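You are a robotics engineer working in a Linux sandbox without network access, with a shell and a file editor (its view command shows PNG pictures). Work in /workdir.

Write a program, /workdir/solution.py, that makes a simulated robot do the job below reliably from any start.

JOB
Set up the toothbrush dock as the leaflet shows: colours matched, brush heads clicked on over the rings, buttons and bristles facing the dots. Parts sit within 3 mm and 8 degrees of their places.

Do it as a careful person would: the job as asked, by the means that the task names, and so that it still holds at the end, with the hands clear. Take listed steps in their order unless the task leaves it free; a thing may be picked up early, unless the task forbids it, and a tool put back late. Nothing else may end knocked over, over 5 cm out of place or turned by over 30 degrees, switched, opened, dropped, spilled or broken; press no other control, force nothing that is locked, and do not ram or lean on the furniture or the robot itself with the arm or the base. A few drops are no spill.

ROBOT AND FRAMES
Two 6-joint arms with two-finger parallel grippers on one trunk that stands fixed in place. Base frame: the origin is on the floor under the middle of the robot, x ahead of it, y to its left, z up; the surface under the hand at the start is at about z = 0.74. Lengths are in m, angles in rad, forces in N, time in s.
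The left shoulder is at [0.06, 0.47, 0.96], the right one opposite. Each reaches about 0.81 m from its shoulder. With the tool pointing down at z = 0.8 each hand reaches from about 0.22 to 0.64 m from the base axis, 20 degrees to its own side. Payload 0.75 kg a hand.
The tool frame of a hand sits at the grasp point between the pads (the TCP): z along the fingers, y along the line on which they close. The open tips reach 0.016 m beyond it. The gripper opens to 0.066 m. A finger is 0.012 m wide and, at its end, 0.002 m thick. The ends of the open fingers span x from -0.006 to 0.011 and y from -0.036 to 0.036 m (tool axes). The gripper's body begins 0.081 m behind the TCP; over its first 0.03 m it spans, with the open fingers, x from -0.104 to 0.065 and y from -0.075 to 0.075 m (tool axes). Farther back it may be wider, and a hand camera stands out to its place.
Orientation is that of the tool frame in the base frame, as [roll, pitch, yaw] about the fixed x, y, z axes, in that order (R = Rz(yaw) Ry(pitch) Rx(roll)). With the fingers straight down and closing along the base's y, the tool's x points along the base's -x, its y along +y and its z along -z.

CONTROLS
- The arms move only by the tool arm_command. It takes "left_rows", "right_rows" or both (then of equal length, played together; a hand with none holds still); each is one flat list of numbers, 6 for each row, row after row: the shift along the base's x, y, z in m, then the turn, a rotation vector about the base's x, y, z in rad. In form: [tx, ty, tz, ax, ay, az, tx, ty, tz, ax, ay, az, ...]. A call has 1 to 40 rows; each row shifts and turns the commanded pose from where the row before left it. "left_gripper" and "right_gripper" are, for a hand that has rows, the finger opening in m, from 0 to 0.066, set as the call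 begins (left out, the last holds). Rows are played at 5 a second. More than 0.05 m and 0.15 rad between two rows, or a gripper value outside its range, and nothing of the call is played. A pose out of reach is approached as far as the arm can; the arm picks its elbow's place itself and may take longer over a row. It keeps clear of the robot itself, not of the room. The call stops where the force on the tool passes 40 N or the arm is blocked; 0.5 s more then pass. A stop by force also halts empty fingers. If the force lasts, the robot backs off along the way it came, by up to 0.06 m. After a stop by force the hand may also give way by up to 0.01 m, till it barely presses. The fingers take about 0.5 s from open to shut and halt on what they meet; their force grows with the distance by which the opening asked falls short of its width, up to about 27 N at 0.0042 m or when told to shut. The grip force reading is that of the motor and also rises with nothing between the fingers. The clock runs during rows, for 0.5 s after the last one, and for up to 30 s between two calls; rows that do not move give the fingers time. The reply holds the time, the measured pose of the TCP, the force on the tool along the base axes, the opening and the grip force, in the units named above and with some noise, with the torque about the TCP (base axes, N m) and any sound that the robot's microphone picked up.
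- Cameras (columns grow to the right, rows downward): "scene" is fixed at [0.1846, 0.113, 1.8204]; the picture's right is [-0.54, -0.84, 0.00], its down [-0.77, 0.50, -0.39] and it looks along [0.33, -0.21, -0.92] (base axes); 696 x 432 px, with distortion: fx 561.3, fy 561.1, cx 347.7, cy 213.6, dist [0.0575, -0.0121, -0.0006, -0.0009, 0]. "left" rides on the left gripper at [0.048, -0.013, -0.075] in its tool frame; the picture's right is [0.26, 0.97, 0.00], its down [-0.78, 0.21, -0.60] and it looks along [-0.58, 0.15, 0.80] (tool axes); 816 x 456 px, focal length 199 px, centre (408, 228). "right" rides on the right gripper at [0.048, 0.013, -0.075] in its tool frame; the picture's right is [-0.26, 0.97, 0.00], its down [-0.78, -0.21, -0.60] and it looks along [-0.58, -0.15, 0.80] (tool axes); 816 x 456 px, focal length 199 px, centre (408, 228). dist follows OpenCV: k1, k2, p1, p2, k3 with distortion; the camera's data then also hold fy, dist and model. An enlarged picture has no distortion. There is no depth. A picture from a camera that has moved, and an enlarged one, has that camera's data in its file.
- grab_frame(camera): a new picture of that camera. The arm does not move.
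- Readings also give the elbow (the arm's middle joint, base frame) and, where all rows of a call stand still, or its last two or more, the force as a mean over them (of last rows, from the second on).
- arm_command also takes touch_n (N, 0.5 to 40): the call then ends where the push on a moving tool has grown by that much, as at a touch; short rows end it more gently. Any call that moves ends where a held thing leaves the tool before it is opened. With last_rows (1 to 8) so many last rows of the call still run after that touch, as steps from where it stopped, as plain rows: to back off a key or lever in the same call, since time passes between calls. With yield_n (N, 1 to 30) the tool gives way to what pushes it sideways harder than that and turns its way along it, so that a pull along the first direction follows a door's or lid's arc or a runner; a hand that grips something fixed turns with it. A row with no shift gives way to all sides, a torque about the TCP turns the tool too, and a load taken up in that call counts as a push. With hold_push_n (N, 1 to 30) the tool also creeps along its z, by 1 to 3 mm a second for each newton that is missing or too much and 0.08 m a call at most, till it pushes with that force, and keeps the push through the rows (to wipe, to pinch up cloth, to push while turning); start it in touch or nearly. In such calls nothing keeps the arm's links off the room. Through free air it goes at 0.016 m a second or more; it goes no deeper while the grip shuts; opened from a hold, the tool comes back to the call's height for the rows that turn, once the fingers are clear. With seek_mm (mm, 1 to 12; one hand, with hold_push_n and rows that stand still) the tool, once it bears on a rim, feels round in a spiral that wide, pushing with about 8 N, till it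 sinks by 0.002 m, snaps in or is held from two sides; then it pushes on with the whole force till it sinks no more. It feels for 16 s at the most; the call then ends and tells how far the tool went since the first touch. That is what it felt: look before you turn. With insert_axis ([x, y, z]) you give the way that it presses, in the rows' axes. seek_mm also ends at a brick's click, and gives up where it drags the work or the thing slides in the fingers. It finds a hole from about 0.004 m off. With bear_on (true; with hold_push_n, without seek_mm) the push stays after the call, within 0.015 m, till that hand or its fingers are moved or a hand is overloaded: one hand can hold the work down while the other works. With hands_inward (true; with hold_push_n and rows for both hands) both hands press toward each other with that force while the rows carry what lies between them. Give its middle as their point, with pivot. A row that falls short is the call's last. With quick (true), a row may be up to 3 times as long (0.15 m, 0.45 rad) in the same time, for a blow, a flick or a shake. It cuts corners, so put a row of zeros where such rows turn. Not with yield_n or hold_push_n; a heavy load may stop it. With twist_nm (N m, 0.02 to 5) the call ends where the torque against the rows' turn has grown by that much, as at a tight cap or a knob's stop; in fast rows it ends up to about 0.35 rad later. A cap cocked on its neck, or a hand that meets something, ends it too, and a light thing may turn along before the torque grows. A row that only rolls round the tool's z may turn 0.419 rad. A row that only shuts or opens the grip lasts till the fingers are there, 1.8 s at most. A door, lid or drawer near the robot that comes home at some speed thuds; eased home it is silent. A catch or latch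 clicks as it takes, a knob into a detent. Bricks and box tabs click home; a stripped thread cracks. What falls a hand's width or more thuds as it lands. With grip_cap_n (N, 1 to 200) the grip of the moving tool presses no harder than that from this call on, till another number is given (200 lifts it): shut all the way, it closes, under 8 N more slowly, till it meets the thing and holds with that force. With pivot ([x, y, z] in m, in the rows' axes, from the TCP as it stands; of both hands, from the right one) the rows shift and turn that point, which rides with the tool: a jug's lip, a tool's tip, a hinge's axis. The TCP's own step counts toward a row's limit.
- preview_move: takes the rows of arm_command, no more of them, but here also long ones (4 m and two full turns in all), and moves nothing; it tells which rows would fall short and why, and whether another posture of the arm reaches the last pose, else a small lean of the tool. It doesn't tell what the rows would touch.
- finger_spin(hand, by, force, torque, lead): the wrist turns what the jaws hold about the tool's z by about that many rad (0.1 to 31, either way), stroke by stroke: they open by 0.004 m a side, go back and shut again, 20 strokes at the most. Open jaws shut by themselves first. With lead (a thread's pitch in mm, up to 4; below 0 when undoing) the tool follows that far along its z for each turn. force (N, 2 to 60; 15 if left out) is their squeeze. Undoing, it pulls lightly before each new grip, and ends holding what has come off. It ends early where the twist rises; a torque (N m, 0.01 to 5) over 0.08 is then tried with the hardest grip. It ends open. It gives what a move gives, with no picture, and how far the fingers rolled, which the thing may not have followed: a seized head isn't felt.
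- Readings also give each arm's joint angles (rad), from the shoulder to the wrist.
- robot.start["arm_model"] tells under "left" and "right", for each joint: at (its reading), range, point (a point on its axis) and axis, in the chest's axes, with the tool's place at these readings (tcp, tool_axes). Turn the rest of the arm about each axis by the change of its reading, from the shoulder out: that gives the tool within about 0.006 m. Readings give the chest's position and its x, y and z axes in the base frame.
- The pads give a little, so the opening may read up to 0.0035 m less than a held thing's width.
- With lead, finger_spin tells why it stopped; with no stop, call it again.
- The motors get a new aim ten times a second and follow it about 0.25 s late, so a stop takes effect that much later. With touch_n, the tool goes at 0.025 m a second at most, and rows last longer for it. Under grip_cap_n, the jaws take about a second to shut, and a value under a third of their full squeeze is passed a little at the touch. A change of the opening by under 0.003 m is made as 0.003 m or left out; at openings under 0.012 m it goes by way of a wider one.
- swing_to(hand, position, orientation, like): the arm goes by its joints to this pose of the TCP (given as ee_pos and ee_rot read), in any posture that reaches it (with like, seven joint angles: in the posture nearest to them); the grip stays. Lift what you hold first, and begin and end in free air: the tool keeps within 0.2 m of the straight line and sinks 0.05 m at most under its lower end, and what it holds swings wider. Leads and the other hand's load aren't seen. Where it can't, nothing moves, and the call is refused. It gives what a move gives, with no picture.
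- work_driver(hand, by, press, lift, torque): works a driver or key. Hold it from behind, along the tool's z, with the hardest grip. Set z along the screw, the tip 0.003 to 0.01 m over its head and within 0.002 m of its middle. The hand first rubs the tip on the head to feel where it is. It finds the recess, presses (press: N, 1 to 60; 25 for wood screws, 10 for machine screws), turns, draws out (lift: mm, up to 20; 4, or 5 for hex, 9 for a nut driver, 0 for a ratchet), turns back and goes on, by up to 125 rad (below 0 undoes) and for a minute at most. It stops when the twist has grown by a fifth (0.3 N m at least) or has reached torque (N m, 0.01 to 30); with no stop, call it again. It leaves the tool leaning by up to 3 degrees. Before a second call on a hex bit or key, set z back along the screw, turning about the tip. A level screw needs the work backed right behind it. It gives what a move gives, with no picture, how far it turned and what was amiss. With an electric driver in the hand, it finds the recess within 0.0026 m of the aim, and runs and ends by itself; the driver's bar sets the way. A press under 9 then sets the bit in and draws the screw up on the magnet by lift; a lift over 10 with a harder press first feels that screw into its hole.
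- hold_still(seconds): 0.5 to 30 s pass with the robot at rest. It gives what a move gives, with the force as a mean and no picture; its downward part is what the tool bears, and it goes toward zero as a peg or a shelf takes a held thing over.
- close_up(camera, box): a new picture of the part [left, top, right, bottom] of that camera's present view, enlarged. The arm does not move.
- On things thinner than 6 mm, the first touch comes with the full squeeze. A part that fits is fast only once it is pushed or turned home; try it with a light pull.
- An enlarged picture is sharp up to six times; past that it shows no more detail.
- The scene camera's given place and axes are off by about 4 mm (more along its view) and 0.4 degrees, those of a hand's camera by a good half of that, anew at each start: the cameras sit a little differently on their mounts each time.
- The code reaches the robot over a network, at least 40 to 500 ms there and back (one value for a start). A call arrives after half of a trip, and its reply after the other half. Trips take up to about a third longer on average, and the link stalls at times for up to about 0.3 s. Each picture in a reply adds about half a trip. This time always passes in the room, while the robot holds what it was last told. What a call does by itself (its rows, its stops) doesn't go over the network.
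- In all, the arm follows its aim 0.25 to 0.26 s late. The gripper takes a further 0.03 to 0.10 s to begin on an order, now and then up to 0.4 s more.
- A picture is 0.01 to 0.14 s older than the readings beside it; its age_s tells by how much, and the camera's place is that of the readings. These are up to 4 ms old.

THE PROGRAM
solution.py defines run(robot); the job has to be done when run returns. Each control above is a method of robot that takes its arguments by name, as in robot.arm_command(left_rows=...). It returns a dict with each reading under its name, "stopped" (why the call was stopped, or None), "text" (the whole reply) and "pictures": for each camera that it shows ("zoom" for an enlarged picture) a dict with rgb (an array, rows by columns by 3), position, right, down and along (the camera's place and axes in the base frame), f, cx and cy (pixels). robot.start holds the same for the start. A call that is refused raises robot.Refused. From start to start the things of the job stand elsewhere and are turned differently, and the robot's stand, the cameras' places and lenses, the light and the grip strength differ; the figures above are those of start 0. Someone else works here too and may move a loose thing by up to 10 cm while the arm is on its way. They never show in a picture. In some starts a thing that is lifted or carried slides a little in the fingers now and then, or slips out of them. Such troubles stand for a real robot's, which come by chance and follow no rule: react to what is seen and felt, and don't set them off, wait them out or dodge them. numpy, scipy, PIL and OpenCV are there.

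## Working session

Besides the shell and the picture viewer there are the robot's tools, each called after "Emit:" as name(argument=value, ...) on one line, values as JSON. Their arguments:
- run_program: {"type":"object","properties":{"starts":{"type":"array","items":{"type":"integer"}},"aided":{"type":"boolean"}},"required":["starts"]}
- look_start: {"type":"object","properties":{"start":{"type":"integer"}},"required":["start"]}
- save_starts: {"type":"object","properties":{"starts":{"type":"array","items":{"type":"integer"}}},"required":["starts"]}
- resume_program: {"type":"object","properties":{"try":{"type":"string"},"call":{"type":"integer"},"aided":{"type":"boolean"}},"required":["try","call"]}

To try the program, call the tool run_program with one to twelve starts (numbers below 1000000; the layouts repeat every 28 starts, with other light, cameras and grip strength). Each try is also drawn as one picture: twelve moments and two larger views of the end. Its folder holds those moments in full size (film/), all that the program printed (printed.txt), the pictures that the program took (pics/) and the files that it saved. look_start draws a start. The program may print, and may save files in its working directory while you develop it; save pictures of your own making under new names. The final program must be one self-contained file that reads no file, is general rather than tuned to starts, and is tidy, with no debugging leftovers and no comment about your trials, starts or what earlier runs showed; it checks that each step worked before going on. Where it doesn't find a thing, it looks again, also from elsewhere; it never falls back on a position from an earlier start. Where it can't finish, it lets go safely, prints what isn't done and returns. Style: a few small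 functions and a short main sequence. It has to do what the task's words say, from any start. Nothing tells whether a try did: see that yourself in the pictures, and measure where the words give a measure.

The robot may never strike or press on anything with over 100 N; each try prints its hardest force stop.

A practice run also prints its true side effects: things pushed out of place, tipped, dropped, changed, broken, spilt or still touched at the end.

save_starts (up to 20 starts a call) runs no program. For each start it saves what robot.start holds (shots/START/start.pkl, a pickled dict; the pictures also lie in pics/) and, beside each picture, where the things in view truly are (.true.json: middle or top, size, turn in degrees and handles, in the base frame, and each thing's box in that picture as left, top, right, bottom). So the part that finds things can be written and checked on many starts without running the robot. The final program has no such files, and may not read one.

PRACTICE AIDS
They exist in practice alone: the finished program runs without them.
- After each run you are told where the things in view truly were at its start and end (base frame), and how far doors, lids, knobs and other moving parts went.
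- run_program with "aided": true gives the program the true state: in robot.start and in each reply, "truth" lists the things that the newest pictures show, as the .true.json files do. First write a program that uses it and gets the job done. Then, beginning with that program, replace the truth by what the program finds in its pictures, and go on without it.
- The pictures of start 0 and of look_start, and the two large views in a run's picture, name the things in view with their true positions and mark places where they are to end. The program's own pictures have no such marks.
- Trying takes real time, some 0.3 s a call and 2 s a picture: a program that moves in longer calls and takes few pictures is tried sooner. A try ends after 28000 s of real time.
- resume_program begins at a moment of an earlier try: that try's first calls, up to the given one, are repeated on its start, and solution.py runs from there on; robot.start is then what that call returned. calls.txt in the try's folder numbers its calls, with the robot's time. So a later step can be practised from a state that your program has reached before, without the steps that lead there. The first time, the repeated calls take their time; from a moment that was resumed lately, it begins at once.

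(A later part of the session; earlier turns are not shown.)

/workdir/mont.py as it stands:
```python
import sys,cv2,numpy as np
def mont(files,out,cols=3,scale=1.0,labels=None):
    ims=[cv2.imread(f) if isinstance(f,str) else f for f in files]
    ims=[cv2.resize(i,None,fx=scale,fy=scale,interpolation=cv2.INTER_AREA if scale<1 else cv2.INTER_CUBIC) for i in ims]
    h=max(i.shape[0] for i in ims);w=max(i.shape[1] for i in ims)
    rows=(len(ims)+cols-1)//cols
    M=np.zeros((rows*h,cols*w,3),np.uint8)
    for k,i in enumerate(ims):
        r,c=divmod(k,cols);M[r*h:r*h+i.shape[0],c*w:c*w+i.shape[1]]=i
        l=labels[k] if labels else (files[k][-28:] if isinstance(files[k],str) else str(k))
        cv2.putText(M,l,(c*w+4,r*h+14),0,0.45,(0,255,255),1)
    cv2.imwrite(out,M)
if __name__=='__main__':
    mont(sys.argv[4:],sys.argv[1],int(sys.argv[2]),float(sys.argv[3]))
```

```bash
cd /workdir && ls -la --time-style=full-iso runs/024_start*/ck0[0-9][0-9].pkl runs/024_start*/out.txt | awk '{print $7,$9}' | cut -c1-8,19-; awk '/checkpoint 397/{f=1} f' runs/024_start27/out.txt | head -40 | cut -c1-150; echo; awk '/checkpoint 43/{f=1} /checkpoint 180/{f=0} f' runs/024_start27/out.txt | cut -c1-130 | awk '$0~/OK/ || $0!~/ no [0-9]\// ' | head -70
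```

```text
09:38:34 runs/024_start1/ck045.pkl
09:59:07 runs/024_start1/out.txt
09:38:38 runs/024_start27/ck043.pkl
09:57:36 runs/024_start27/out.txt
09:38:39 runs/024_start3/ck045.pkl
10:29:55 runs/024_start3/out.txt
== checkpoint 397 blue ring 682
>> yellow ring right 2.6 yellow ring [-2.6  1.5 18.4] lean 30
  t189 c399 yellow ring 0.99 [-3.   2.9 -0.9  3.2  4.5 -0.6] z6.0
  t190 c401 yellow ring 0.97 [-0.   0.   0.  -0.9 -0.1 -0.4] z6.0
  t191 c403 yellow ring 0.88 [ 0.1 -0.3 -0.1 -4.5 -6.5 -0.5] z6.0
pick miss [-0.2 -1.2  1.2]
pick miss [-1.1 -1.3  0.5]
pick miss [-1.  -1.1 -0.2]
pick miss [-0.7  0.1 -0. ]
width 16.400000000000002 17.5
  t192 c409 yellow ring 0.88 [  0.4  -0.3   0.8 -12.5   0.6  -0. ] z5.4
  > 2.1 yellow ring
  t193 c411 yellow ring 0.91 [ 0.   0.  -0.1 -1.2  2.4 -0. ] z3.8
  t194 c411 yellow handle 0.81 [ 1.1  0.1 -1.9  2.  -4.6 -5.6] z3.8
  h 29.2 [-0.1  1.  31.3 -0.2  4.5 -1.8] [-3.6, -5.0, -0.8]
  t195 c414 yellow ring 0.91 [-0.1 -0.   0.1  0.1 -0.3 -0. ] z4.0
  t196 c414 yellow handle 0.83 [-0.1  0.   0.2  2.2 -1.4 -1.5] z4.0
  h 26.0 [-2.  -0.  24.2 -8.9  9.7  9.5] [1.1, 1.1, 2.4]
  h 22.8 [-0.6  1.1 23.8 -6.9  6.   9.1] [-3.5, -3.8, 0.1]
  h 19.6 [ 0.2 -0.1 19.8 -6.2  6.7  5.8] [0.4, 0.7, 1.7]
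  h 16.4 [ 0.1 -0.5 15.8 -9.3  9.   0.4] [1.2, 1.1, 1.9]
  h 13.2 [  0.1   0.3  12.9 -12.7   9.1   8. ] [0.2, -0.9, 2.0]
  h 10.0 [ -0.    0.3  10.7 -10.    8.8   9.2] [0.5, 0.8, 1.1]
  h 6.8 [ 0.5  0.9  6.8 -9.3  6.8 10. ] [0.5, 0.2, 1.8]
  h 3.6 [ 0.3  1.1  3.8 -9.3  6.8 10.1] [0.3, 1.3, 1.9]
  h 0.4 [ 0.4  0.4  1.  -8.5  7.3  3.7] [0.4, 0.6, 2.5]
  h -2.8 [ 1.6  1.   1.1 -2.   3.5 -1.6] [-0.2, 1.0, 5.0]
  t197 c425 yellow ring 0.47 [ -1.5  -0.9   0.9   1.9 -22.4  -0. ] z4.7
  t198 c425 yellow ring 0.55 [  -1.2   -0.6    0.5   62.4 -125.3   -0.8] z4.7
!! RETRY the yellow ring is not seen in the fingers
  > 2.1 yellow ring
  t199 c428 yellow ring 0.97 [  0.2   0.3   0.1  45.3 -35.6  -0. ] z3.5
  t200 c428 yellow handle 0.13 [  2.9  -2.5   0.4 -16.1 -10.2   2.2] z3.5
!! RETRY the yellow handle is not where it was
  t201 c432 dock no 267/365/936 col 0.59 z1.8 at [405.2 -59.  740.3] yaw -136 tilt 0 lead inf
  t202 c433 dock no 39/444/935 col 0.37 z1.7 at [450.4 -61.4 742.8] yaw -120 tilt 0 lead inf
  t203 c434 head no 166/262/262 col 0.00 z4.7 at [ 469.  -300.9  740.6] yaw 86 tilt 0 lead inf
  t204 c435 head no 48/196/282 col -0.01 z3.8 at [ 456.5 -352.2  741.2] yaw -72 tilt 2 lead 7
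  t205 c436 head no 14/67/258 col -0.14 z5.2 at [ 425.7 -370.2  747.2] yaw -89 tilt 96 lead 20
  t206 c437 head no 56/229/229 col 0.70 z4.7 at [ 457.6 -309.7  749.1] yaw -120 tilt 105 lead 17

== checkpoint 43 calib 69
  t014 c47 blue handle no 19/37/306 col 0.18 z3.5 at [446.7 200.  740.5] yaw -179 tilt 0 lead 1
  t015 c48 blue handle no 14/134/307 col 0.12 z3.2 at [424.9  96.5 739. ] yaw 176 tilt 0 lead 13
  t016 c49 head no 44/180/273 col 0.29 z5.2 at [436.3 158.8 738. ] yaw -77 tilt 1 lead 19
  t017 c50 head no 33/178/269 col 0.26 z5.2 at [436.8 157.7 739.1] yaw -49 tilt 1 lead 10
  t018 c51 head no 35/181/272 col 0.28 z5.2 at [437.3 158.6 738.3] yaw -78 tilt 1 lead 3
  t019 c52 head no 17/135/265 col -0.05 z5.2 at [439.1 156.8 741.1] yaw 135 tilt 0 lead inf
  t020 c53 beaker OK 115/153/153 col 0.42 z3.8 at [ 633.2 -193.1  737.8] yaw 1 tilt 1 lead inf
  t021 c54 timer no 42/48/137 col 0.27 z5.3 at [421.8 260.3 739.3] yaw -0 tilt 0 lead inf
  t022 c55 timer no 17/102/139 col 0.16 z4.9 at [414.1 177.4 739.8] yaw 0 tilt 0 lead inf
  t023 c56 tray OK 98/108/177 col 0.52 z2.1 at [428.8 259.6 735.2] yaw 102 tilt 0 lead inf
  t027 c60 yellow ring no 33/97/116 col 0.20 z6.0 at [420.  252.8 745.4] yaw -0 tilt 0 lead inf
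  t029 c64 teal handle no 31/236/236 col 0.07 z4.0 at [ 509.  -419.5  735.3] yaw 43 tilt 1 lead 8
  t031 c66 pink handle no 39/240/240 col 0.09 z3.8 at [ 427.6 -442.6  738.1] yaw -1 tilt 1 lead inf
  t032 c67 blue handle no 11/281/281 col -0.01 z4.5 at [ 478.8 -251.6  739.9] yaw -179 tilt 0 lead inf
  t033 c68 blue handle no 46/243/243 col 0.07 z4.1 at [ 463.3 -294.1  734.9] yaw 180 tilt 0 lead inf
  t034 c69 yellow handle no 35/161/161 col 0.02 z3.6 at [ 436.5 -351.8  739.7] yaw -90 tilt 0 lead inf
  t035 c70 head OK 114/170/170 col 0.86 z5.8 at [ 466.7 -298.   741.3] yaw -89 tilt 0 lead 61
  t036 c71 head OK 100/153/153 col 0.75 z5.8 at [ 467.2 -431.8  741.9] yaw -91 tilt 0 lead 45
  t037 c72 head OK 80/124/124 col 0.74 z5.9 at [ 466.8 -342.6  741.2] yaw -89 tilt 0 lead 56
  t038 c73 head no 59/112/112 col 0.75 z6.0 at [ 466.9 -387.2  744.9] yaw -88 tilt 0 lead 25
  t039 c74 head no 32/193/193 col 0.15 z5.7 at [ 534.5 -444.1  737.5] yaw -150 tilt 2 lead 5
  t040 c75 tray no 69/122/183 col 0.25 z2.0 at [ 482.7 -394.1  739.7] yaw 0 tilt 0 lead inf
  t041 c76 tray no 78/112/183 col 0.35 z2.0 at [ 482.4 -335.9  739.5] yaw 0 tilt 0 lead inf
  t042 c77 teal ring OK 107/111/111 col 0.85 z6.0 at [ 553.3 -452.9  743.7] yaw -0 tilt 0 lead inf
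  t043 c78 pink ring OK 92/111/111 col 0.90 z5.7 at [ 414.1 -499.4  741.4] yaw -0 tilt 0 lead inf
  t044 c79 blue ring OK 97/111/111 col 0.78 z6.0 at [ 475.9 -238.1  741.4] yaw 0 tilt 0 lead inf
  t045 c80 yellow ring OK 81/104/104 col 0.20 z6.0 at [ 430.5 -336.5  746. ] yaw -1 tilt 0 lead inf
  t046 c84 teal handle no 39/41/211 col 0.48 z5.8 at [426.1 310.7 745.2] yaw -78 tilt 0 lead 27
  t047 c85 pink handle no 222/286/289 col 0.55 z4.2 at [517.6 217.6 743.6] yaw -78 tilt 0 lead 10
  t048 c86 pink handle no 86/268/310 col 0.57 z3.9 at [515.9 219.3 758.5] yaw -78 tilt 2 lead 7
  t049 c87 blue handle OK 200/240/240 col 0.41 z3.8 at [449.  202.8 743.3] yaw -78 tilt 0 lead 41
  t050 c88 yellow handle OK 222/258/258 col 0.31 z4.1 at [494.6 325.3 743.9] yaw -77 tilt 0 lead 14
  t051 c89 head no 18/90/118 col 0.29 z6.0 at [433.2 301.4 744.7] yaw -105 tilt 3 lead 11
  t052 c90 head no 46/271/271 col 0.24 z4.0 at [537.4 570.7 736. ] yaw 24 tilt 1 lead 10
  t053 c91 timer OK 76/94/109 col 0.48 z6.0 at [422.9 253.6 745.2] yaw 0 tilt 1 lead inf
  t054 c92 tray no 60/169/180 col 0.19 z1.7 at [641.3 541.6 736.7] yaw -0 tilt 1 lead inf
  t055 c93 tray no 15/175/179 col 0.12 z2.0 at [613.4 507.  739.1] yaw 161 tilt 0 lead inf
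  t056 c97 tray no 26/136/183 col 0.22 z1.9 at [ 640.  -364.3  730.1] yaw 90 tilt 1 lead inf
  t058 c101 teal handle no 29/207/258 col 0.12 z2.6 at [ 423.4 -530.   749.4] yaw 132 tilt 100 lead 7
  t059 c102 teal handle no 24/218/228 col 0.10 z2.6 at [ 377.1 -410.5  751.1] yaw -14 tilt 90 lead inf
  t060 c103 pink handle no 51/308/308 col 0.00 z3.8 at [ 612.2 -116.6  740.6] yaw 104 tilt 0 lead inf
  t061 c104 head OK 182/264/264 col 0.89 z5.9 at [ 469.7 -389.3  741.3] yaw -88 tilt 1 lead 29
  t062 c105 tray OK 130/131/181 col 0.35 z1.8 at [ 465.4 -366.   733.1] yaw 90 tilt 1 lead inf
  t063 c109 teal handle no 143/353/353 col 0.51 z3.9 at [428.7 316.6 738.1] yaw -77 tilt 3 lead 20
  t064 c110 teal handle OK 304/364/364 col 0.42 z3.5 at [426.3 313.  743.9] yaw -77 tilt 1 lead 67
  t065 c111 pink handle no 55/62/388 col -0.06 z3.7 at [537.6 224.1 743.7] yaw -73 tilt 0 lead 3
  t066 c112 pink handle no 24/49/292 col -0.11 z3.8 at [484.4 210.2 745.1] yaw 103 tilt 0 lead inf
  t067 c113 pink handle no 51/62/387 col 0.06 z4.0 at [610.1 242.6 757. ] yaw 99 tilt 90 lead inf
  t069 c117 pink handle no 63/243/337 col 0.03 z3.2 at [506.1 265.8 751.9] yaw 80 tilt 0 lead inf
  t070 c118 pink handle no 152/219/381 col 0.26 z3.5 at [519.3 217.3 742.1] yaw 106 tilt 0 lead 16
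  t071 c119 pink handle no 73/184/199 col 0.36 z3.8 at [522.  212.6 749.6] yaw 7 tilt 87 lead 8
  t073 c124 pink handle no 47/311/311 col 0.05 z3.8 at [ 642.4 -109.1  739.4] yaw 81 tilt 0 lead inf
  t074 c125 pink handle no 89/247/247 col 0.09 z5.8 at [702.3 -59.  750.7] yaw 28 tilt 90 lead inf
  t075 c126 pink handle no 27/211/211 col 0.18 z6.0 at [ 740.6 -142.7  753.5] yaw 115 tilt 104 lead 5
  t076 c130 pink handle no 24/93/200 col 0.34 z4.7 at [518.  212.4 744.7] yaw -79 tilt 0 lead 21
  t077 c131 pink handle no 15/167/224 col 0.06 z4.1 at [519.4 191.3 744.7] yaw 12 tilt 1 lead inf
  t079 c133 pink handle no 15/56/327 col 0.15 z3.4 at [526.2 152.3 756. ] yaw 9 tilt 90 lead 0
  t080 c139 pink handle no 22/213/306 col 0.15 z3.0 at [515.4  32.6 763.1] yaw -179 tilt 0 lead 7
  t081 c140 pink handle no 20/265/304 col 0.15 z2.8 at [515.2  89.3 737.1] yaw 177 tilt 0 lead 0
  t082 c141 pink handle no 78/256/256 col 0.19 z4.5 at [698.6 -59.  750.8] yaw 36 tilt 92 lead 19
  t083 c142 pink handle no 20/228/228 col 0.00 z6.0 at [ 779.6 -142.5  753.8] yaw -160 tilt 106 lead inf
  t084 c150 pink handle no 18/200/312 col 0.05 z3.3 at [676.4  -6.  739.8] yaw 91 tilt 0 lead inf
  t085 c151 pink handle no 15/152/233 col -0.00 z4.0 at [ 644.5 -125.4  749.6] yaw 90 tilt 85 lead 18
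  t086 c152 pink handle no 31/207/216 col 0.27 z3.8 at [ 652.3 -103.2  752.5] yaw -21 tilt 95 lead 0
  t087 c155 pink handle no 129/162/380 col 0.31 z3.0 at [515.5 218.5 744.6] yaw -78 tilt 0 lead 13
  t088 c156 pink handle no 122/129/378 col 0.35 z3.1 at [514.6 217.1 753.5] yaw -78 tilt 0 lead 27
  t089 c157 pink handle no 60/110/199 col 0.42 z4.9 at [515.1 218.4 749.9] yaw 137 tilt 79 lead 29
  t091 c165 pink handle no 251/306/306 col 0.32 z3.0 at [517.2 218.1 743.7] yaw -78 tilt 0 lead 10
  t092 c166 pink handle no 28/225/261 col 0.53 z3.0 at [534.1 219.2 740.1] yaw 128 tilt 2 lead 8
```

```bash
cd /workdir && awk '/checkpoint 421/{f=1} f' runs/024_start1/out.txt | awk '/>> pink handle right/{f=1} f' | head -34 | cut -c1-150; echo; awk '/checkpoint 633/{f=1} /checkpoint 726/{f=0} f' runs/024_start3/out.txt | cut -c1-130
```

```text
>> pink handle right 0.3 pink handle [  1.8   0.  116.7] lean 15
  t237 c453 pink handle 0.74 [ 1.5  2.2  0.9  2.4  1.4 -4.7] z2.8
  t238 c455 pink handle 0.73 [ -0.3  -0.1  -0.4  -0.3   1.9 -20.9] z2.5
  t239 c457 pink handle 0.86 [ 0.2 -0.1 -0.1 -0.2 -2.6 16.5] z2.1
pick miss [-1.5  0.3  0.5]
pick miss [ 0.8  0.7 -1.5]
pick miss [-1.4 -3.3 -1.7]
pick miss [1.1 0.9 1.8]
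pick miss [-1.2 -2.  -1.2]
width 21.3 22.0
  t240 c465 pink handle 0.35 [  1.5   2.7  -4.1   8.6 -33.  -19.3] z1.9
  t241 c465 pink handle 0.28 [   4.8    2.5   -5.8   16.9  -16.5 -686.3] z1.9
!! RETRY the pink handle is not seen in the fingers
  > 0.1 pink handle
  t242 c468 pink handle 0.37 [-2.3 -1.2 -3.4 -9.8 51.5  3.8] z1.6
  t243 c468 pink handle 0.41 [  -0.2   -3.     6.7  -21.    33.1 -277.5] z1.6
!! RETRY the pink handle is not seen in the fingers
  > 0.2 pink handle
  t244 c471 pink handle 0.35 [  -0.4  -14.3    3.7 -137.6  -10.5    7.3] z1.6
  t245 c471 pink handle 0.64 [ -12.7  -17.2   -5.9 -154.5  148.4   99.2] z1.6
  t246 c471 dock 0.62 [ 0.5  0.1  0.5 -1.  -1.2  0.9] z1.6
  !! c473 right ['stopped in row 1 (right hand): the held thing left the tool; the commanded pose is now the measured one'] stopped in row 1 (right ha
!! RETRY stopped in row 1 (right hand): the held thing left the tool; the commanded pose is now the measured one
  t247 c478 dock OK 459/714/939 col 0.68 z2.0 at [473.3 -87.5 740.5] yaw -1 tilt 0 lead inf
  t248 c479 teal handle no 30/218/218 col 0.24 z3.3 at [ 551.2 -339.7  751.9] yaw 45 tilt 94 lead 1
  t249 c480 teal handle no 15/113/216 col 0.25 z3.8 at [ 541.6 -372.9  751. ] yaw 1 tilt 90 lead 9
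  t250 c481 pink handle no 46/180/180 col 0.65 z4.7 at [ 409.1 -104.6  765.5] yaw 149 tilt 3 lead 47
  t251 c482 pink handle no 78/230/245 col 0.43 z4.6 at [449.2 -87.9 762.6] yaw 113 tilt 1 lead 27
  t252 c483 pink handle no 29/76/231 col 0.64 z3.3 at [ 384.9 -115.2  774.1] yaw 96 tilt 90 lead 10
  t253 c484 pink handle no 68/239/299 col 0.41 z3.1 at [486.3 -58.2 776.6] yaw -100 tilt 77 lead 23
  t254 c485 head OK 169/245/245 col 0.87 z6.0 at [ 522.2 -300.   741.7] yaw -89 tilt 0 lead 40
  t255 c486 head no 169/260/260 col 0.88 z5.7 at [ 522.8 -344.9  741.2] yaw -90 tilt 0 lead 11
  t256 c487 head OK 189/270/270 col 0.87 z4.7 at [ 522.8 -389.2  742.1] yaw -90 tilt 0 lead 29
  t257 c488 head OK 181/259/259 col 0.88 z5.7 at [ 522.8 -344.8  741.3] yaw -89 tilt 0 lead 41

== checkpoint 633 teal ring 1088
>> yellow brush head right 2.2 yellow brush head [ 0.7  0.7 21.6] lean 15
  t316 c635 head 0.70 [ -3.1   1.    1.5 -14.1 -10.7 -13.5] z2.9
  t317 c637 head 0.71 [-0.1  0.5  0.4  0.3 -4.2  4.9] z2.6
  t318 c639 head 0.67 [-0.5 -0.1  0.2 15.8 13.7  6.3] z1.9
pick miss [-1.7 -0.9  2.1]
pick miss [-1.2  0.1 -0.4]
width 12.5 14.0
  t319 c643 head 0.57 [-0.1 -0.   0.7 21.2  8.6  3. ] z1.7
  > 1.7 yellow brush head
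  t320 c645 head 0.45 [ -0.2  -0.5   0.4   1.9 -10.6  -1.7] z1.6
  t321 c645 head 0.45 [ -0.3  -0.5   0.4   1.6 -10.3 -11.7] z1.6
!! RETRY the head is not seen in the fingers
  > 1.7 yellow brush head
  t322 c648 head 0.55 [ 0.2 -0.2 -0.2 -4.4  1.6  5.9] z1.6
  t323 c648 yellow handle 0.61 [ 0.6 -0.7  0.9 -4.8  1.4 -1.4] z1.6
  h 21.2 [-0.9 -0.  18.9 -3.5  1.3 -0.3] [0.8, 1.1, 2.4]
  t324 c651 head 0.57 [-0.1 -0.   0.1 -0.1  1.6  1.6] z1.7
  t325 c651 yellow handle 0.53 [-0.1  0.2 -0.4  2.3  0.6 -0.1] z1.7
  h 19.9 [ 1.3  2.3 24.3  2.  -5.5  1.7] [-5.5, -4.2, -0.1]
  h 16.7 [ 0.2 -0.5 17.5 -0.8 -0.9  3.3] [5.9, 5.0, 1.5]
  h 13.5 [ 0.5  0.6 12.   7.4 -3.6  2.1] [-1.1, -1.1, 4.6]
  h 10.3 [-0.   0.9 11.6 13.5 -5.1  4.4] [5.1, 4.6, 1.1]
  h 7.1 [ -0.1   0.8   6.6  21.3 -11.6   5.9] [2.8, 3.0, 12.0]
  h 3.9 [  0.2   0.5   6.5  23.2 -12.4   6.5] [0.3, 1.3, 11.0]
  h 0.7 [  1.5   1.6   6.4  37.4 -28.    7.1] [1.7, 2.8, 14.2]
  t326 c659 head 0.57 [ -0.4  -0.2   0.2 -17.1  23.2   4.1] z1.8
  t327 c659 yellow handle 0.52 [ 1.3  1.1  1.1 -3.1  2.9  0.3] z1.8
attempt 0 head [-0.7 -0.4  5.2 24.5 -6.8 11.6]
  F 4 [-0.8 -2.1  5.5 10.1  2.1 -2.5] [-1.3, -1.3, 2.5]
  F 7 [-0.3 -0.5  5.5  4.8 -2.1 -1.3] [-5.6, -4.4, 2.5]
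  F 10 [-0.3 -0.2  5.6  3.4 -3.4 -2.1] [-4.1, -2.8, 7.2]
  F 13 [-0.3 -0.1  5.4  1.  -0.4 -3.7] [-4.4, -2.6, 7.8]
  F 16 [-0.6 -0.2  4.3 -5.3  0.4  1.3] [-5.2, -3.1, 10.1]
  F 19 [-1.   0.6  4.  -1.5  3.3  2.1] [-1.2, -1.0, 13.5]
  !! c666 right ['heard: snap'] None
  F 22 [-1.5  0.4 -0.2 -3.2  5.9  3.7] [0.8, 1.5, 15.4]
  t328 c670 yellow handle 0.75 [-1.5 -1.5 -2.6  2.3 -5.   1.1] z2.4
  t329 c670 head 0.56 [ 0.4  0.2  0.7  5.7 -0.7 -1.1] z2.4
placed head yellow brush head 0.56 [ 0.4  0.2  0.7  5.7 -0.7 -1.1]
== checkpoint 670 yellow brush head 1169
>> blue brush head right 2.7 blue brush head [ 0.5  0.9 21.6] lean 15
  t330 c672 head 0.46 [-3.2  0.6 -0.9 23.  51.6  0.5] z2.9
!! RETRY the head faces another way
>> blue brush head right 3.1 blue brush head [ 0.7  0.7 21.6] lean 15
  t331 c674 head 0.65 [  0.9  -0.2   0.5  -3.2  -6.1 -21.7] z2.9
  t332 c676 head 0.68 [-0.6  0.7  0.4 -7.6 -6.2 -6.5] z2.5
  t333 c678 head 0.70 [-0.3  0.3  0.2  6.3  4.2 -1.2] z2.0
pick miss [0.5 0.6 0.6]
width 12.5 14.0
  t334 c681 head 0.60 [ 0.3 -0.8  0.4 26.1 18.6  3.3] z1.7
  > 1.7 blue brush head
  t335 c683 head 0.64 [ 0.1 -0.1 -0.1 -5.1  4.6 -1.4] z1.7
  t336 c683 blue handle 0.70 [ 0.4  0.1 -1.3 -0.7 -1.1 -0.8] z1.7
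  h 21.2 [ 0.4  1.4 22.2 -8.   2.7 -5. ] [-3.8, -3.3, -0.4]
  t337 c686 head 0.53 [  0.   -0.2   0.    7.  -21.5  -1.3] z1.7
  t338 c686 head 0.53 [ -0.3  -0.5  -0.    0.8 -16.6  30.5] z1.7
!! RETRY the head is not seen in the fingers
  > 1.7 blue brush head
  t339 c689 head 0.52 [ -0.1  -0.3  -0.    0.7 -11.3   1.9] z1.7
  t340 c689 head 0.54 [ -0.3  -0.6  -0.   -2.  -19.3  82. ] z1.7
!! RETRY the head is not seen in the fingers
  > 1.7 blue brush head
  t341 c692 head 0.55 [ 0.1 -0.2  0.  -4.1 -3.5  0.7] z1.6
  t342 c692 head 0.55 [ 0.1 -0.2  0.  -3.6 -5.1  7.1] z1.6
!! RETRY the head is not seen in the fingers
  > 1.7 blue brush head
  t343 c695 head 0.53 [ -4.2  -2.3  -0.2 -31.5  51.3   3.5] z1.6
  t344 c695 head 0.53 [ -4.3  -2.4  -0.2 -34.1  56.3  10.6] z1.6
!! RETRY the head is not seen in the fingers
  > 1.7 blue brush head
  t345 c698 head 0.53 [ -3.9  -2.3  -0.2 -34.1  51.4   6.4] z1.6
  t346 c698 head 0.53 [ -4.6  -2.7  -0.4 -45.7  72.3  33.3] z1.6
!! RETRY the head is not seen in the fingers
  > 1.7 blue brush head
  t347 c701 head 0.56 [ 0.1 -0.2  0.  -4.1 -5.2 -0.4] z1.6
  t348 c701 blue handle 0.69 [ 0.6 -0.3 -0.4 -1.5 -4.7  0.2] z1.6
  h 21.2 [ 0.4 -0.7 20.5  0.1  0.4  0.7] [0.3, 0.9, 0.9]
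  t349 c704 head 0.60 [-0.1  0.1 -0.   3.2  0.   0.8] z1.7
  t350 c704 blue handle 0.73 [-0.2  0.2  0.1 -0.6 -0.7 -2.2] z1.7
  h 19.9 [ 1.3  0.1 20.7  4.4 -1.1  3.4] [-3.0, -4.0, -1.4]
  h 16.7 [ 1.   0.4 14.7  4.4  0.7 -2.2] [-0.3, 1.2, 3.0]
  h 13.5 [-0.1  0.3 14.   2.6 -0.  -4.6] [4.2, 3.1, 1.0]
  h 10.3 [ 0.3 -0.4 11.3  3.4 -6.8 -2.5] [-0.7, -0.7, 5.0]
  h 7.1 [  0.3  -0.3   8.7   3.7 -14.4  -1.7] [2.6, 1.7, 9.0]
  h 3.9 [  0.5   0.3   7.9   9.3 -22.8  -0.7] [2.2, 2.1, 11.7]
  t351 c711 head 0.61 [ 0.  -0.   0.  -2.8  3.3 -1.4] z1.8
  t352 c711 blue handle 0.58 [ 0.5  0.3  2.9  0.4  2.9 -2.1] z1.8
attempt 0 head [ -0.3  -0.4   5.    7.  -22.5   1.3]
  F 4 [-2.8 -1.5  5.5  0.9 -8.2  1.3] [-3.4, -3.0, -0.1]
  F 7 [-2.4 -1.9  5.4 -2.3  3.4 -0.4] [-4.1, -4.3, 0.7]
  F 10 [-1.4 -1.6  5.5  0.1  0.4 -0.1] [-3.2, -1.3, 4.4]
  F 13 [-0.6 -1.1  5.2  0.1  0.4 -0.2] [-2.2, -1.0, 7.5]
  F 16 [ 0.1 -0.3  4.6 -1.2  1.9 -0.6] [-4.6, -3.7, 9.5]
  F 19 [-0.2  0.1  4.4  0.3  3.1  0.1] [-0.6, -0.8, 11.9]
  F 22 [0.1 0.2 3.4 0.2 3.4 2.3] [-3.7, -3.1, 13.4]
  F 25 [ 0.2  0.1  3.4 -2.7  0.9  2. ] [-1.8, -1.2, 17.1]
  F 28 [-0.1  0.2  2.5 -2.7  0.9  2.2] [0.4, 1.3, 20.7]
  F 31 [-0.1  0.7  2.2  0.1  0.5  2.2] [0.3, 0.7, 22.4]
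  !! c722 right ['heard: snap'] None
  F 34 [-0.3 -0.6 -1.3 -4.2  3.1 -2.2] [-0.4, 0.1, 24.6]
  t353 c726 blue handle 0.69 [-0.  -0.5 -2.2 -0.1 -1.4 -0.7] z2.4
  t354 c726 head 0.58 [ 0.5  0.1 -0.3 -9.8  4.8  8.7] z2.4
placed head blue brush head 0.58 [ 0.5  0.1 -0.3 -9.8  4.8  8.7]
```

```bash
cd /workdir && R=runs/024_start1; python3 mont.py v/a.png 2 0.9 $R/t239.jpg $R/t240.jpg $R/t242.jpg $R/t245.jpg $R/t250.jpg $R/t251.jpg; R=runs/024_start3; python3 mont.py v/b.png 2 1 $R/t318.jpg $R/t320.jpg $R/t326.jpg $R/t327.jpg $R/t329.jpg $R/t343.jpg; ls v/a.png v/b.png
```

```text
v/a.png
v/b.png
```

View /workdir/v/a.png

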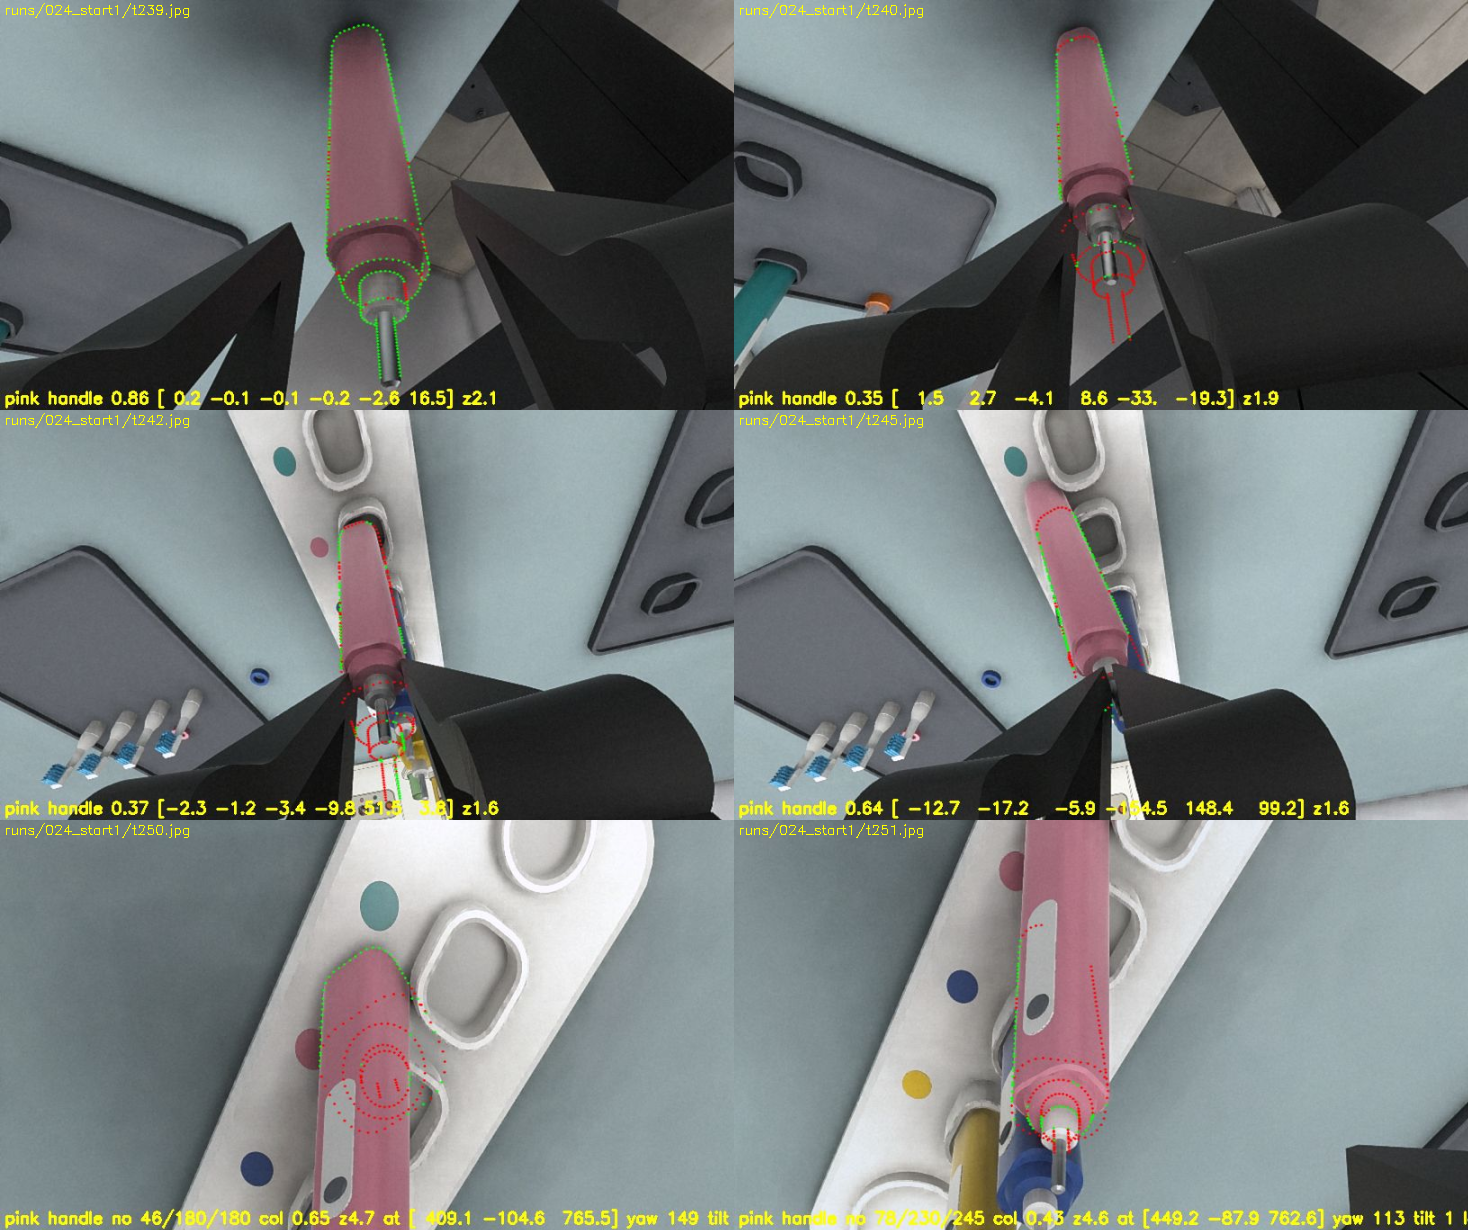

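View /workdir/v/b.png

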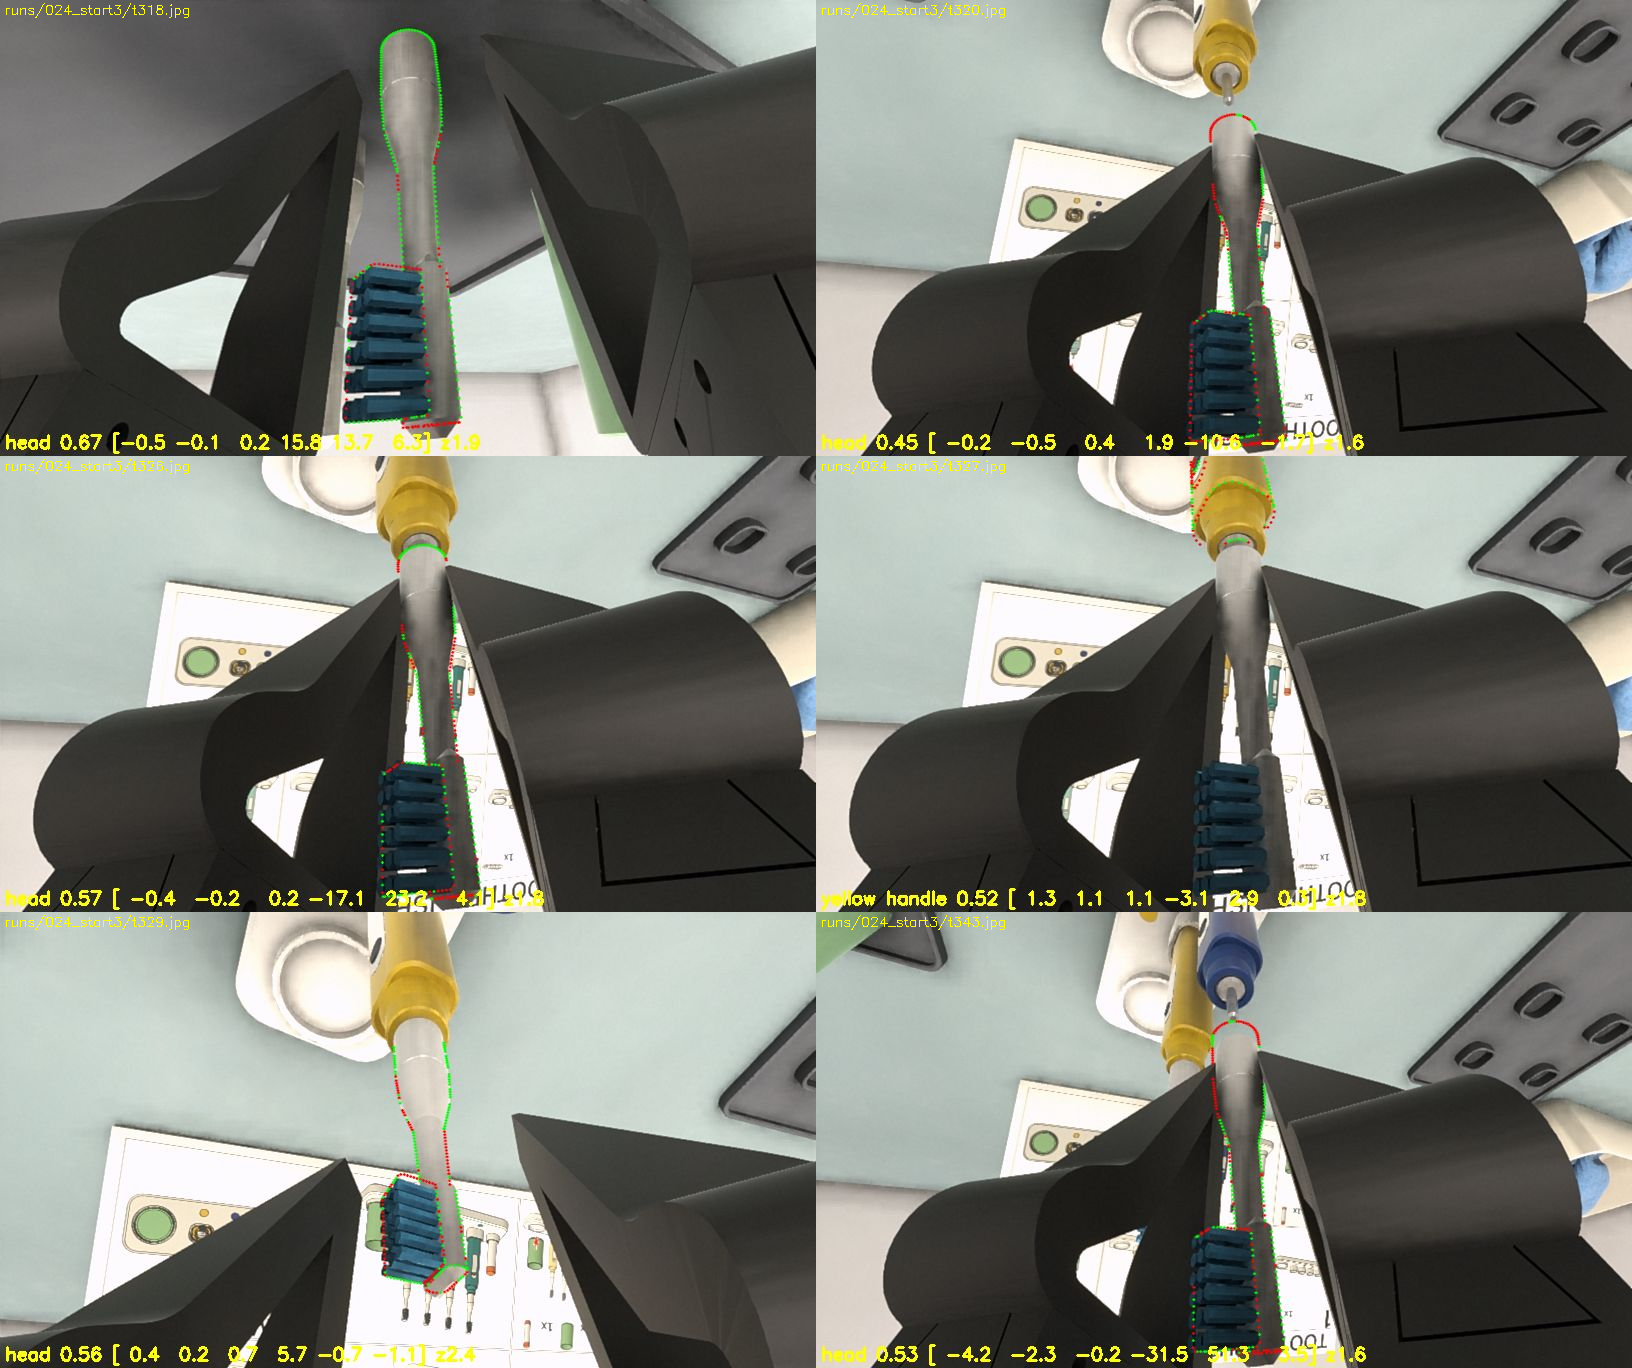

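```bash
cd /workdir && awk '/checkpoint 315/{f=1} /checkpoint 494/{f=0} f' runs/024_start3/out.txt | awk '/>> blue handle right/{f=1} f' | cut -c1-120 | head -90; awk '/checkpoint 726/{f=1} f' runs/024_start3/out.txt | grep -v " no [0-9]*/" | grep -v " OK " | head -32 | cut -c1-120
```

```text
>> blue handle right 0.2 blue handle [ 0.   0.  80.9] lean 30
  t190 c344 blue handle 0.78 [-1.2  1.7  1.3  8.2 -2.2 -9.4] z1.8
  t191 c346 blue handle 0.77 [-0.3 -0.6 -0.2  0.5 -0.9 -8. ] z1.5
  t192 c348 blue handle 0.66 [-0.4 -0.1  0.1 -0.4  1.8  3.8] z1.2
!! RETRY the blue handle faces another way
>> blue handle right 3.0 blue handle [  3.5   0.  116. ] lean 0
  t193 c350 blue handle 0.74 [ 0.7 -1.6 -0.4 -5.3  3.7 37.1] z3.7
  t194 c352 blue handle 0.74 [ 0.2 -0.1 -0.4 -1.5 -0.5 19.9] z3.4
  t195 c354 blue handle 0.69 [-0.5  0.   0.2  0.  -0.1  4.9] z2.7
!! RETRY the blue handle faces another way
>> blue handle right 0.2 blue handle [ 0.   0.  80.9] lean 30
  t196 c357 blue handle 0.79 [ 0.2  2.4  0.6  7.7  0.3 -5.2] z1.8
  t197 c359 blue handle 0.72 [ -0.5  -0.5   0.2   1.2  -2.6 -14.2] z1.5
  t198 c361 blue handle 0.73 [-0.1 -0.  -0.2 -0.5  0.   0. ] z1.2
pick miss [-1.2 -0.5  0.4]
width 21.3 22.0
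  t199 c364 blue handle 0.71 [  0.7   0.    0.2   0.8   1.1 -17.8] z1.0
  > 0.1 blue handle
  t200 c366 blue handle 0.75 [ -0.   -0.1   0.   -0.2  -0.7 -16.6] z1.0
  t201 c366 dock 0.78 [ 0.5  2.8  1.7 -0.5 -8.3  1.1] z1.0
  h 26.0 [-1.3 -1.6 24.8 -5.8 -0.8 -1. ] [0.7, 0.0, 1.0]
  t202 c369 blue handle 0.61 [-0.3  0.2 -0.   2.8  4.4  3.8] z1.0
  t203 c369 dock 0.79 [-0.1 -0.  -0.6 -2.5 -0.2  1. ] z1.0
  h 24.7 [ 0.6  2.  24.5  2.9  3.4  2.4] [-4.6, -4.1, -0.4]
  h 21.5 [-1.9 -1.9 18.9 -4.4  8.4  2.1] [1.1, 2.6, 0.6]
  h 18.3 [ 0.6  0.3 20.6  1.3  5.   3.2] [-3.7, -4.2, -0.6]
  h 15.1 [ 1.4 -0.2 17.4  3.8 -1.3  0.9] [-0.6, 1.8, 5.5]
  h 11.9 [ 1.5 -0.2 17.3  2.5 -5.   5.8] [-4.1, -3.9, 6.4]
  t204 c375 blue handle 0.75 [  1.7  -0.7   0.3  -9.  -27.2  -3.7] z1.0
  t205 c375 dock 0.83 [-0.1  0.2 -0.  -1.5 -0.5 -0.1] z1.0
attempt 0 blue handle [  3.4  -0.8  17.3  -4.4 -31.3   2.7]
  t206 c377 blue handle 0.70 [-1.8  0.5 -0.3  4.5 22.2 -1.2] z1.0
  t207 c377 dock 0.82 [ 0.2 -0.   0.6  1.9 -0.4 -1.9] z1.0
  h 25.0 [-2.3 -2.9 23.2 -4.9  7.  -2.3] [0.4, 1.0, 0.4]
  t208 c380 blue handle 0.67 [-0.1  0.2 -0.1  4.2  6.9  8.1] z1.0
  t209 c380 dock 0.81 [-0.3 -0.1 -0.7 -2.6  1.1  1.8] z1.0
  h 21.5 [-0.1  0.5 21.7  4.4 12.6  5.4] [-3.3, -4.4, -0.2]
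  h 18.3 [-0.5 -0.7 17.2  8.2 12.7  4.6] [1.8, 3.0, 2.3]
  h 15.1 [ 0.  -0.1 17.3 10.8 10.4  4.3] [-1.7, -1.4, 0.9]
  h 11.9 [ 0.5 -0.3 12.2 16.2  4.8  0.9] [0.7, 2.6, 1.8]
  h 8.7 [ 0.2 -0.6  9.6 16.6  2.4 -4.4] [1.8, 3.4, 1.7]
  h 5.5 [ 0.1 -0.4  7.6 19.5 -1.2 -9.2] [2.2, 2.9, 1.9]
  h 2.3 [  0.2  -0.2   6.   21.2  -6.8 -12.4] [-0.2, 1.9, 6.2]
  t210 c388 blue handle 0.73 [  2.1  -0.9   0.2  -6.3 -15.7  -0. ] z1.0
  t211 c388 dock 0.82 [-0.1  0.3  0.1  0.9 -1.3  0.6] z1.0
attempt 1 blue handle [  2.6  -1.    6.   14.9 -21.8 -13.1]
  t212 c390 blue handle 0.68 [-1.9  0.8 -0.2  5.  12.5  2.1] z1.0
  t213 c390 dock 0.80 [ 0.6 -0.3  0.6  1.  -0.8 -1.2] z1.0
  h 25.0 [-0.5 -2.2 24.  -5.9  4.3  0.2] [1.3, 0.8, 0.7]
  t214 c393 blue handle 0.65 [-0.2  0.1 -0.   1.7  5.   7.9] z1.0
  t215 c393 dock 0.79 [-0.4  0.3 -0.6 -0.3  1.4  0.8] z1.0
  h 21.5 [ 1.3  0.8 22.5 -1.3  4.3  5.9] [-2.1, -2.4, -0.1]
  h 18.3 [-0.4 -1.  17.4 -0.9  2.5  5.5] [1.2, 2.5, 1.8]
  h 15.1 [ 0.3 -1.1 16.  -0.8  0.3  1.8] [-2.3, -5.3, 0.3]
  h 11.9 [ 0.1 -1.  12.7  0.8 -0.4  5.7] [1.7, 0.2, 0.4]
  h 8.7 [-0.  -0.8 10.4 -0.7 -4.8  0.3] [3.0, 1.4, 1.8]
  h 5.5 [ 0.2 -0.6  6.   2.9 -6.9  0.4] [1.9, 2.3, 0.9]
  h 2.3 [ 0.2 -0.7  3.1  3.8 -8.8  1.7] [1.9, 1.2, 1.8]
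  h -0.9 [  0.7  -0.6   1.4   5.6 -11.1  -0.9] [1.8, 2.3, 5.1]
  h -4.1 [  0.9  -0.4   0.9   7.1 -12.    2.4] [-0.1, 1.8, 7.8]
  t216 c403 blue handle 0.65 [  1.5  -1.    0.4 -13.2 -22.2   1.3] z1.0
  t217 c403 dock 0.82 [-0.3 -0.2 -0.1 -0.6  0.4  1. ] z1.0
attempt 2 blue handle [  2.3  -1.2   1.1  -4.9 -35.7   4.2]
  t218 c407 dock 0.81 [ 0.5  0.3  0.7  0.9  0.  -1.9] z1.6
  t219 c407 blue handle 0.75 [ 1.8 -0.6 -1.2 -3.8 -8.7 10.7] z1.6
placed blue handle blue handle 0.75 [ 1.8 -0.6 -1.2 -3.8 -8.7 10.7]
== checkpoint 407 blue handle 744
>> pink handle left 2.7 pink handle [-1.2  0.  80.8] lean 40
  t220 c410 pink handle 0.81 [ -1.7  -0.2  -1.6  -1.9   2.7 -17.4] z1.8
  t221 c412 pink handle 0.80 [ 0.2 -0.1  0.1  3.4  0.9 -5.1] z1.5
  t222 c414 pink handle 0.71 [-0.4  0.1 -0.2  5.   1.6 -3.9] z1.3
pick miss [-0.5  1.2 -0.8]
pick miss [-0.3  1.2  1.3]
pick miss [ 0.5 -0.8  1.3]
pick miss [-0.4 -0.6 -0.6]
width 21.3 22.0
  t223 c420 pink handle 0.77 [ 0.3 -0.8  0.2 -2.6 -4.1  1.2] z1.0
  > 2.2 pink handle
  t224 c422 pink handle 0.72 [ 0.   0.1 -0.   1.   2.   0.6] z1.0
  t225 c422 dock 0.74 [-0.3 -0.1  0.2 -7.  -0.4 -7.3] z1.0
  h 26.0 [ 0.9  0.1 22.8  1.8 -4.  -3.5] [2.0, -2.2, 0.5]
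  t226 c425 pink handle 0.71 [-0.1 -0.1  0.  -0.9 -0.6 -1. ] z1.0
  t227 c425 dock 0.77 [-0.4 -0.2  0.1 -2.2  0.8 -0.3] z1.0
  h 24.7 [ 1.6 -0.8 26.6 -0.3 -5.9 -2.3] [-0.2, 1.5, -4.0]
  h 21.5 [-2.  -0.9 22.9 -2.5 -3.4 -5.2] [3.3, -7.6, -1.7]
  h 18.3 [ -0.2  -1.6  18.8  -4.4 -16.  -12.7] [-0.2, -3.1, 8.1]
  h 15.1 [  2.    0.2  17.2  -4.7 -21.   -6.6] [3.5, -9.3, -1.6]
  h 11.9 [  2.4  -0.7   8.4  -6.4 -24.8  -3.3] [0.8, 3.4, 1.1]
  h 8.7 [  2.5  -0.6   8.9  -6.3 -28.   -0.7] [2.0, -1.8, -3.4]
  h 5.5 [  2.4  -0.4   9.4  -4.8 -28.3   0.7] [-0.8, 3.4, -2.3]
== checkpoint 726 blue brush head 1314
>> pink brush head right 2.4 pink brush head [ 1.   0.3 21.6] lean 15
  t355 c728 head 0.62 [ -0.9   0.2   1.7  -4.6 -15.2  18.5] z2.9
  t356 c730 head 0.36 [  1.3   1.3   0.4   6.7 -19.1   3.8] z2.5
!! RETRY the head is not where it was
>> pink brush head right 2.7 pink brush head [-1.   0.3 21.6] lean 15
  t472 c887 head 0.70 [-1.5  1.3  2.2  3.9  5.   3.6] z2.9
  t473 c889 head 0.63 [-0.1  0.2 -0.1 -6.8  4.3 -9.6] z2.6
  t474 c891 head 0.60 [ -0.2  -0.2   0.4 -15.9   9.6  -9.1] z1.9
pick miss [3.6 2.  3.5]
pick miss [-1.5  0.6 -0.5]
pick miss [-0.6 -0.1 -1.3]
pick miss [-0.1 -0.4 -0.7]
width 12.0 14.0
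  t475 c897 head 0.60 [  0.4   0.2   0.2 -17.5   7.5  -5. ] z1.7
  > 3.7 pink brush head
  t476 c899 head 0.63 [ -0.6   0.3  -0.9 -17.5 -17.1  -6.2] z1.6
  t477 c899 pink handle 0.67 [ -1.5  -0.1   1.8 -17.1   5.3   3.9] z1.6
  h 21.2 [-0.8 -0.5 17.4 -9.  10.7  2.2] [0.1, 0.8, 0.7]
  t478 c902 head 0.70 [ 0.4 -0.4  0.9 13.4 21.3 -3.6] z1.8
  t479 c902 pink handle 0.60 [ 0.2 -0.3  0.2  0.5  0.1  1. ] z1.8
  h 19.9 [ 0.8  0.5 22.2  9.1 26.9 -3.4] [-6.4, -3.9, -2.2]
  h 16.7 [-0.8  0.2 18.4 11.5 29.9  4.2] [7.5, 5.3, 1.6]
  h 13.5 [-0.5  1.  10.9 10.3 30.1 -0.4] [-5.1, -3.8, -0.1]
  h 10.3 [ 0.3  1.7 10.4 12.3 29.2 -5. ] [6.8, 5.3, 1.1]
  h 7.1 [ 0.6  1.9 10.3 14.7 27.2 -6.7] [6.8, 5.4, 2.3]
  h 3.9 [  0.5   1.9  10.4  17.4  21.8 -12.2] [6.2, 6.1, 3.8]
  t480 c909 head 0.61 [ 0.   0.  -0.   1.1  3.5 -1.4] z1.8
  t481 c909 pink handle 0.51 [ 0.3  0.4  0.4 -5.8  4.  -0.2] z1.8
attempt 0 head [  0.6   0.    9.9  25.7  22.2 -14.8]
  t482 c911 head 0.61 [ 0.2  0.1  0.   1.7 -4.4  6.3] z1.7
  t483 c911 pink handle 0.42 [ -2.    1.    4.8 -21.3   5.8   2. ] z1.7
```

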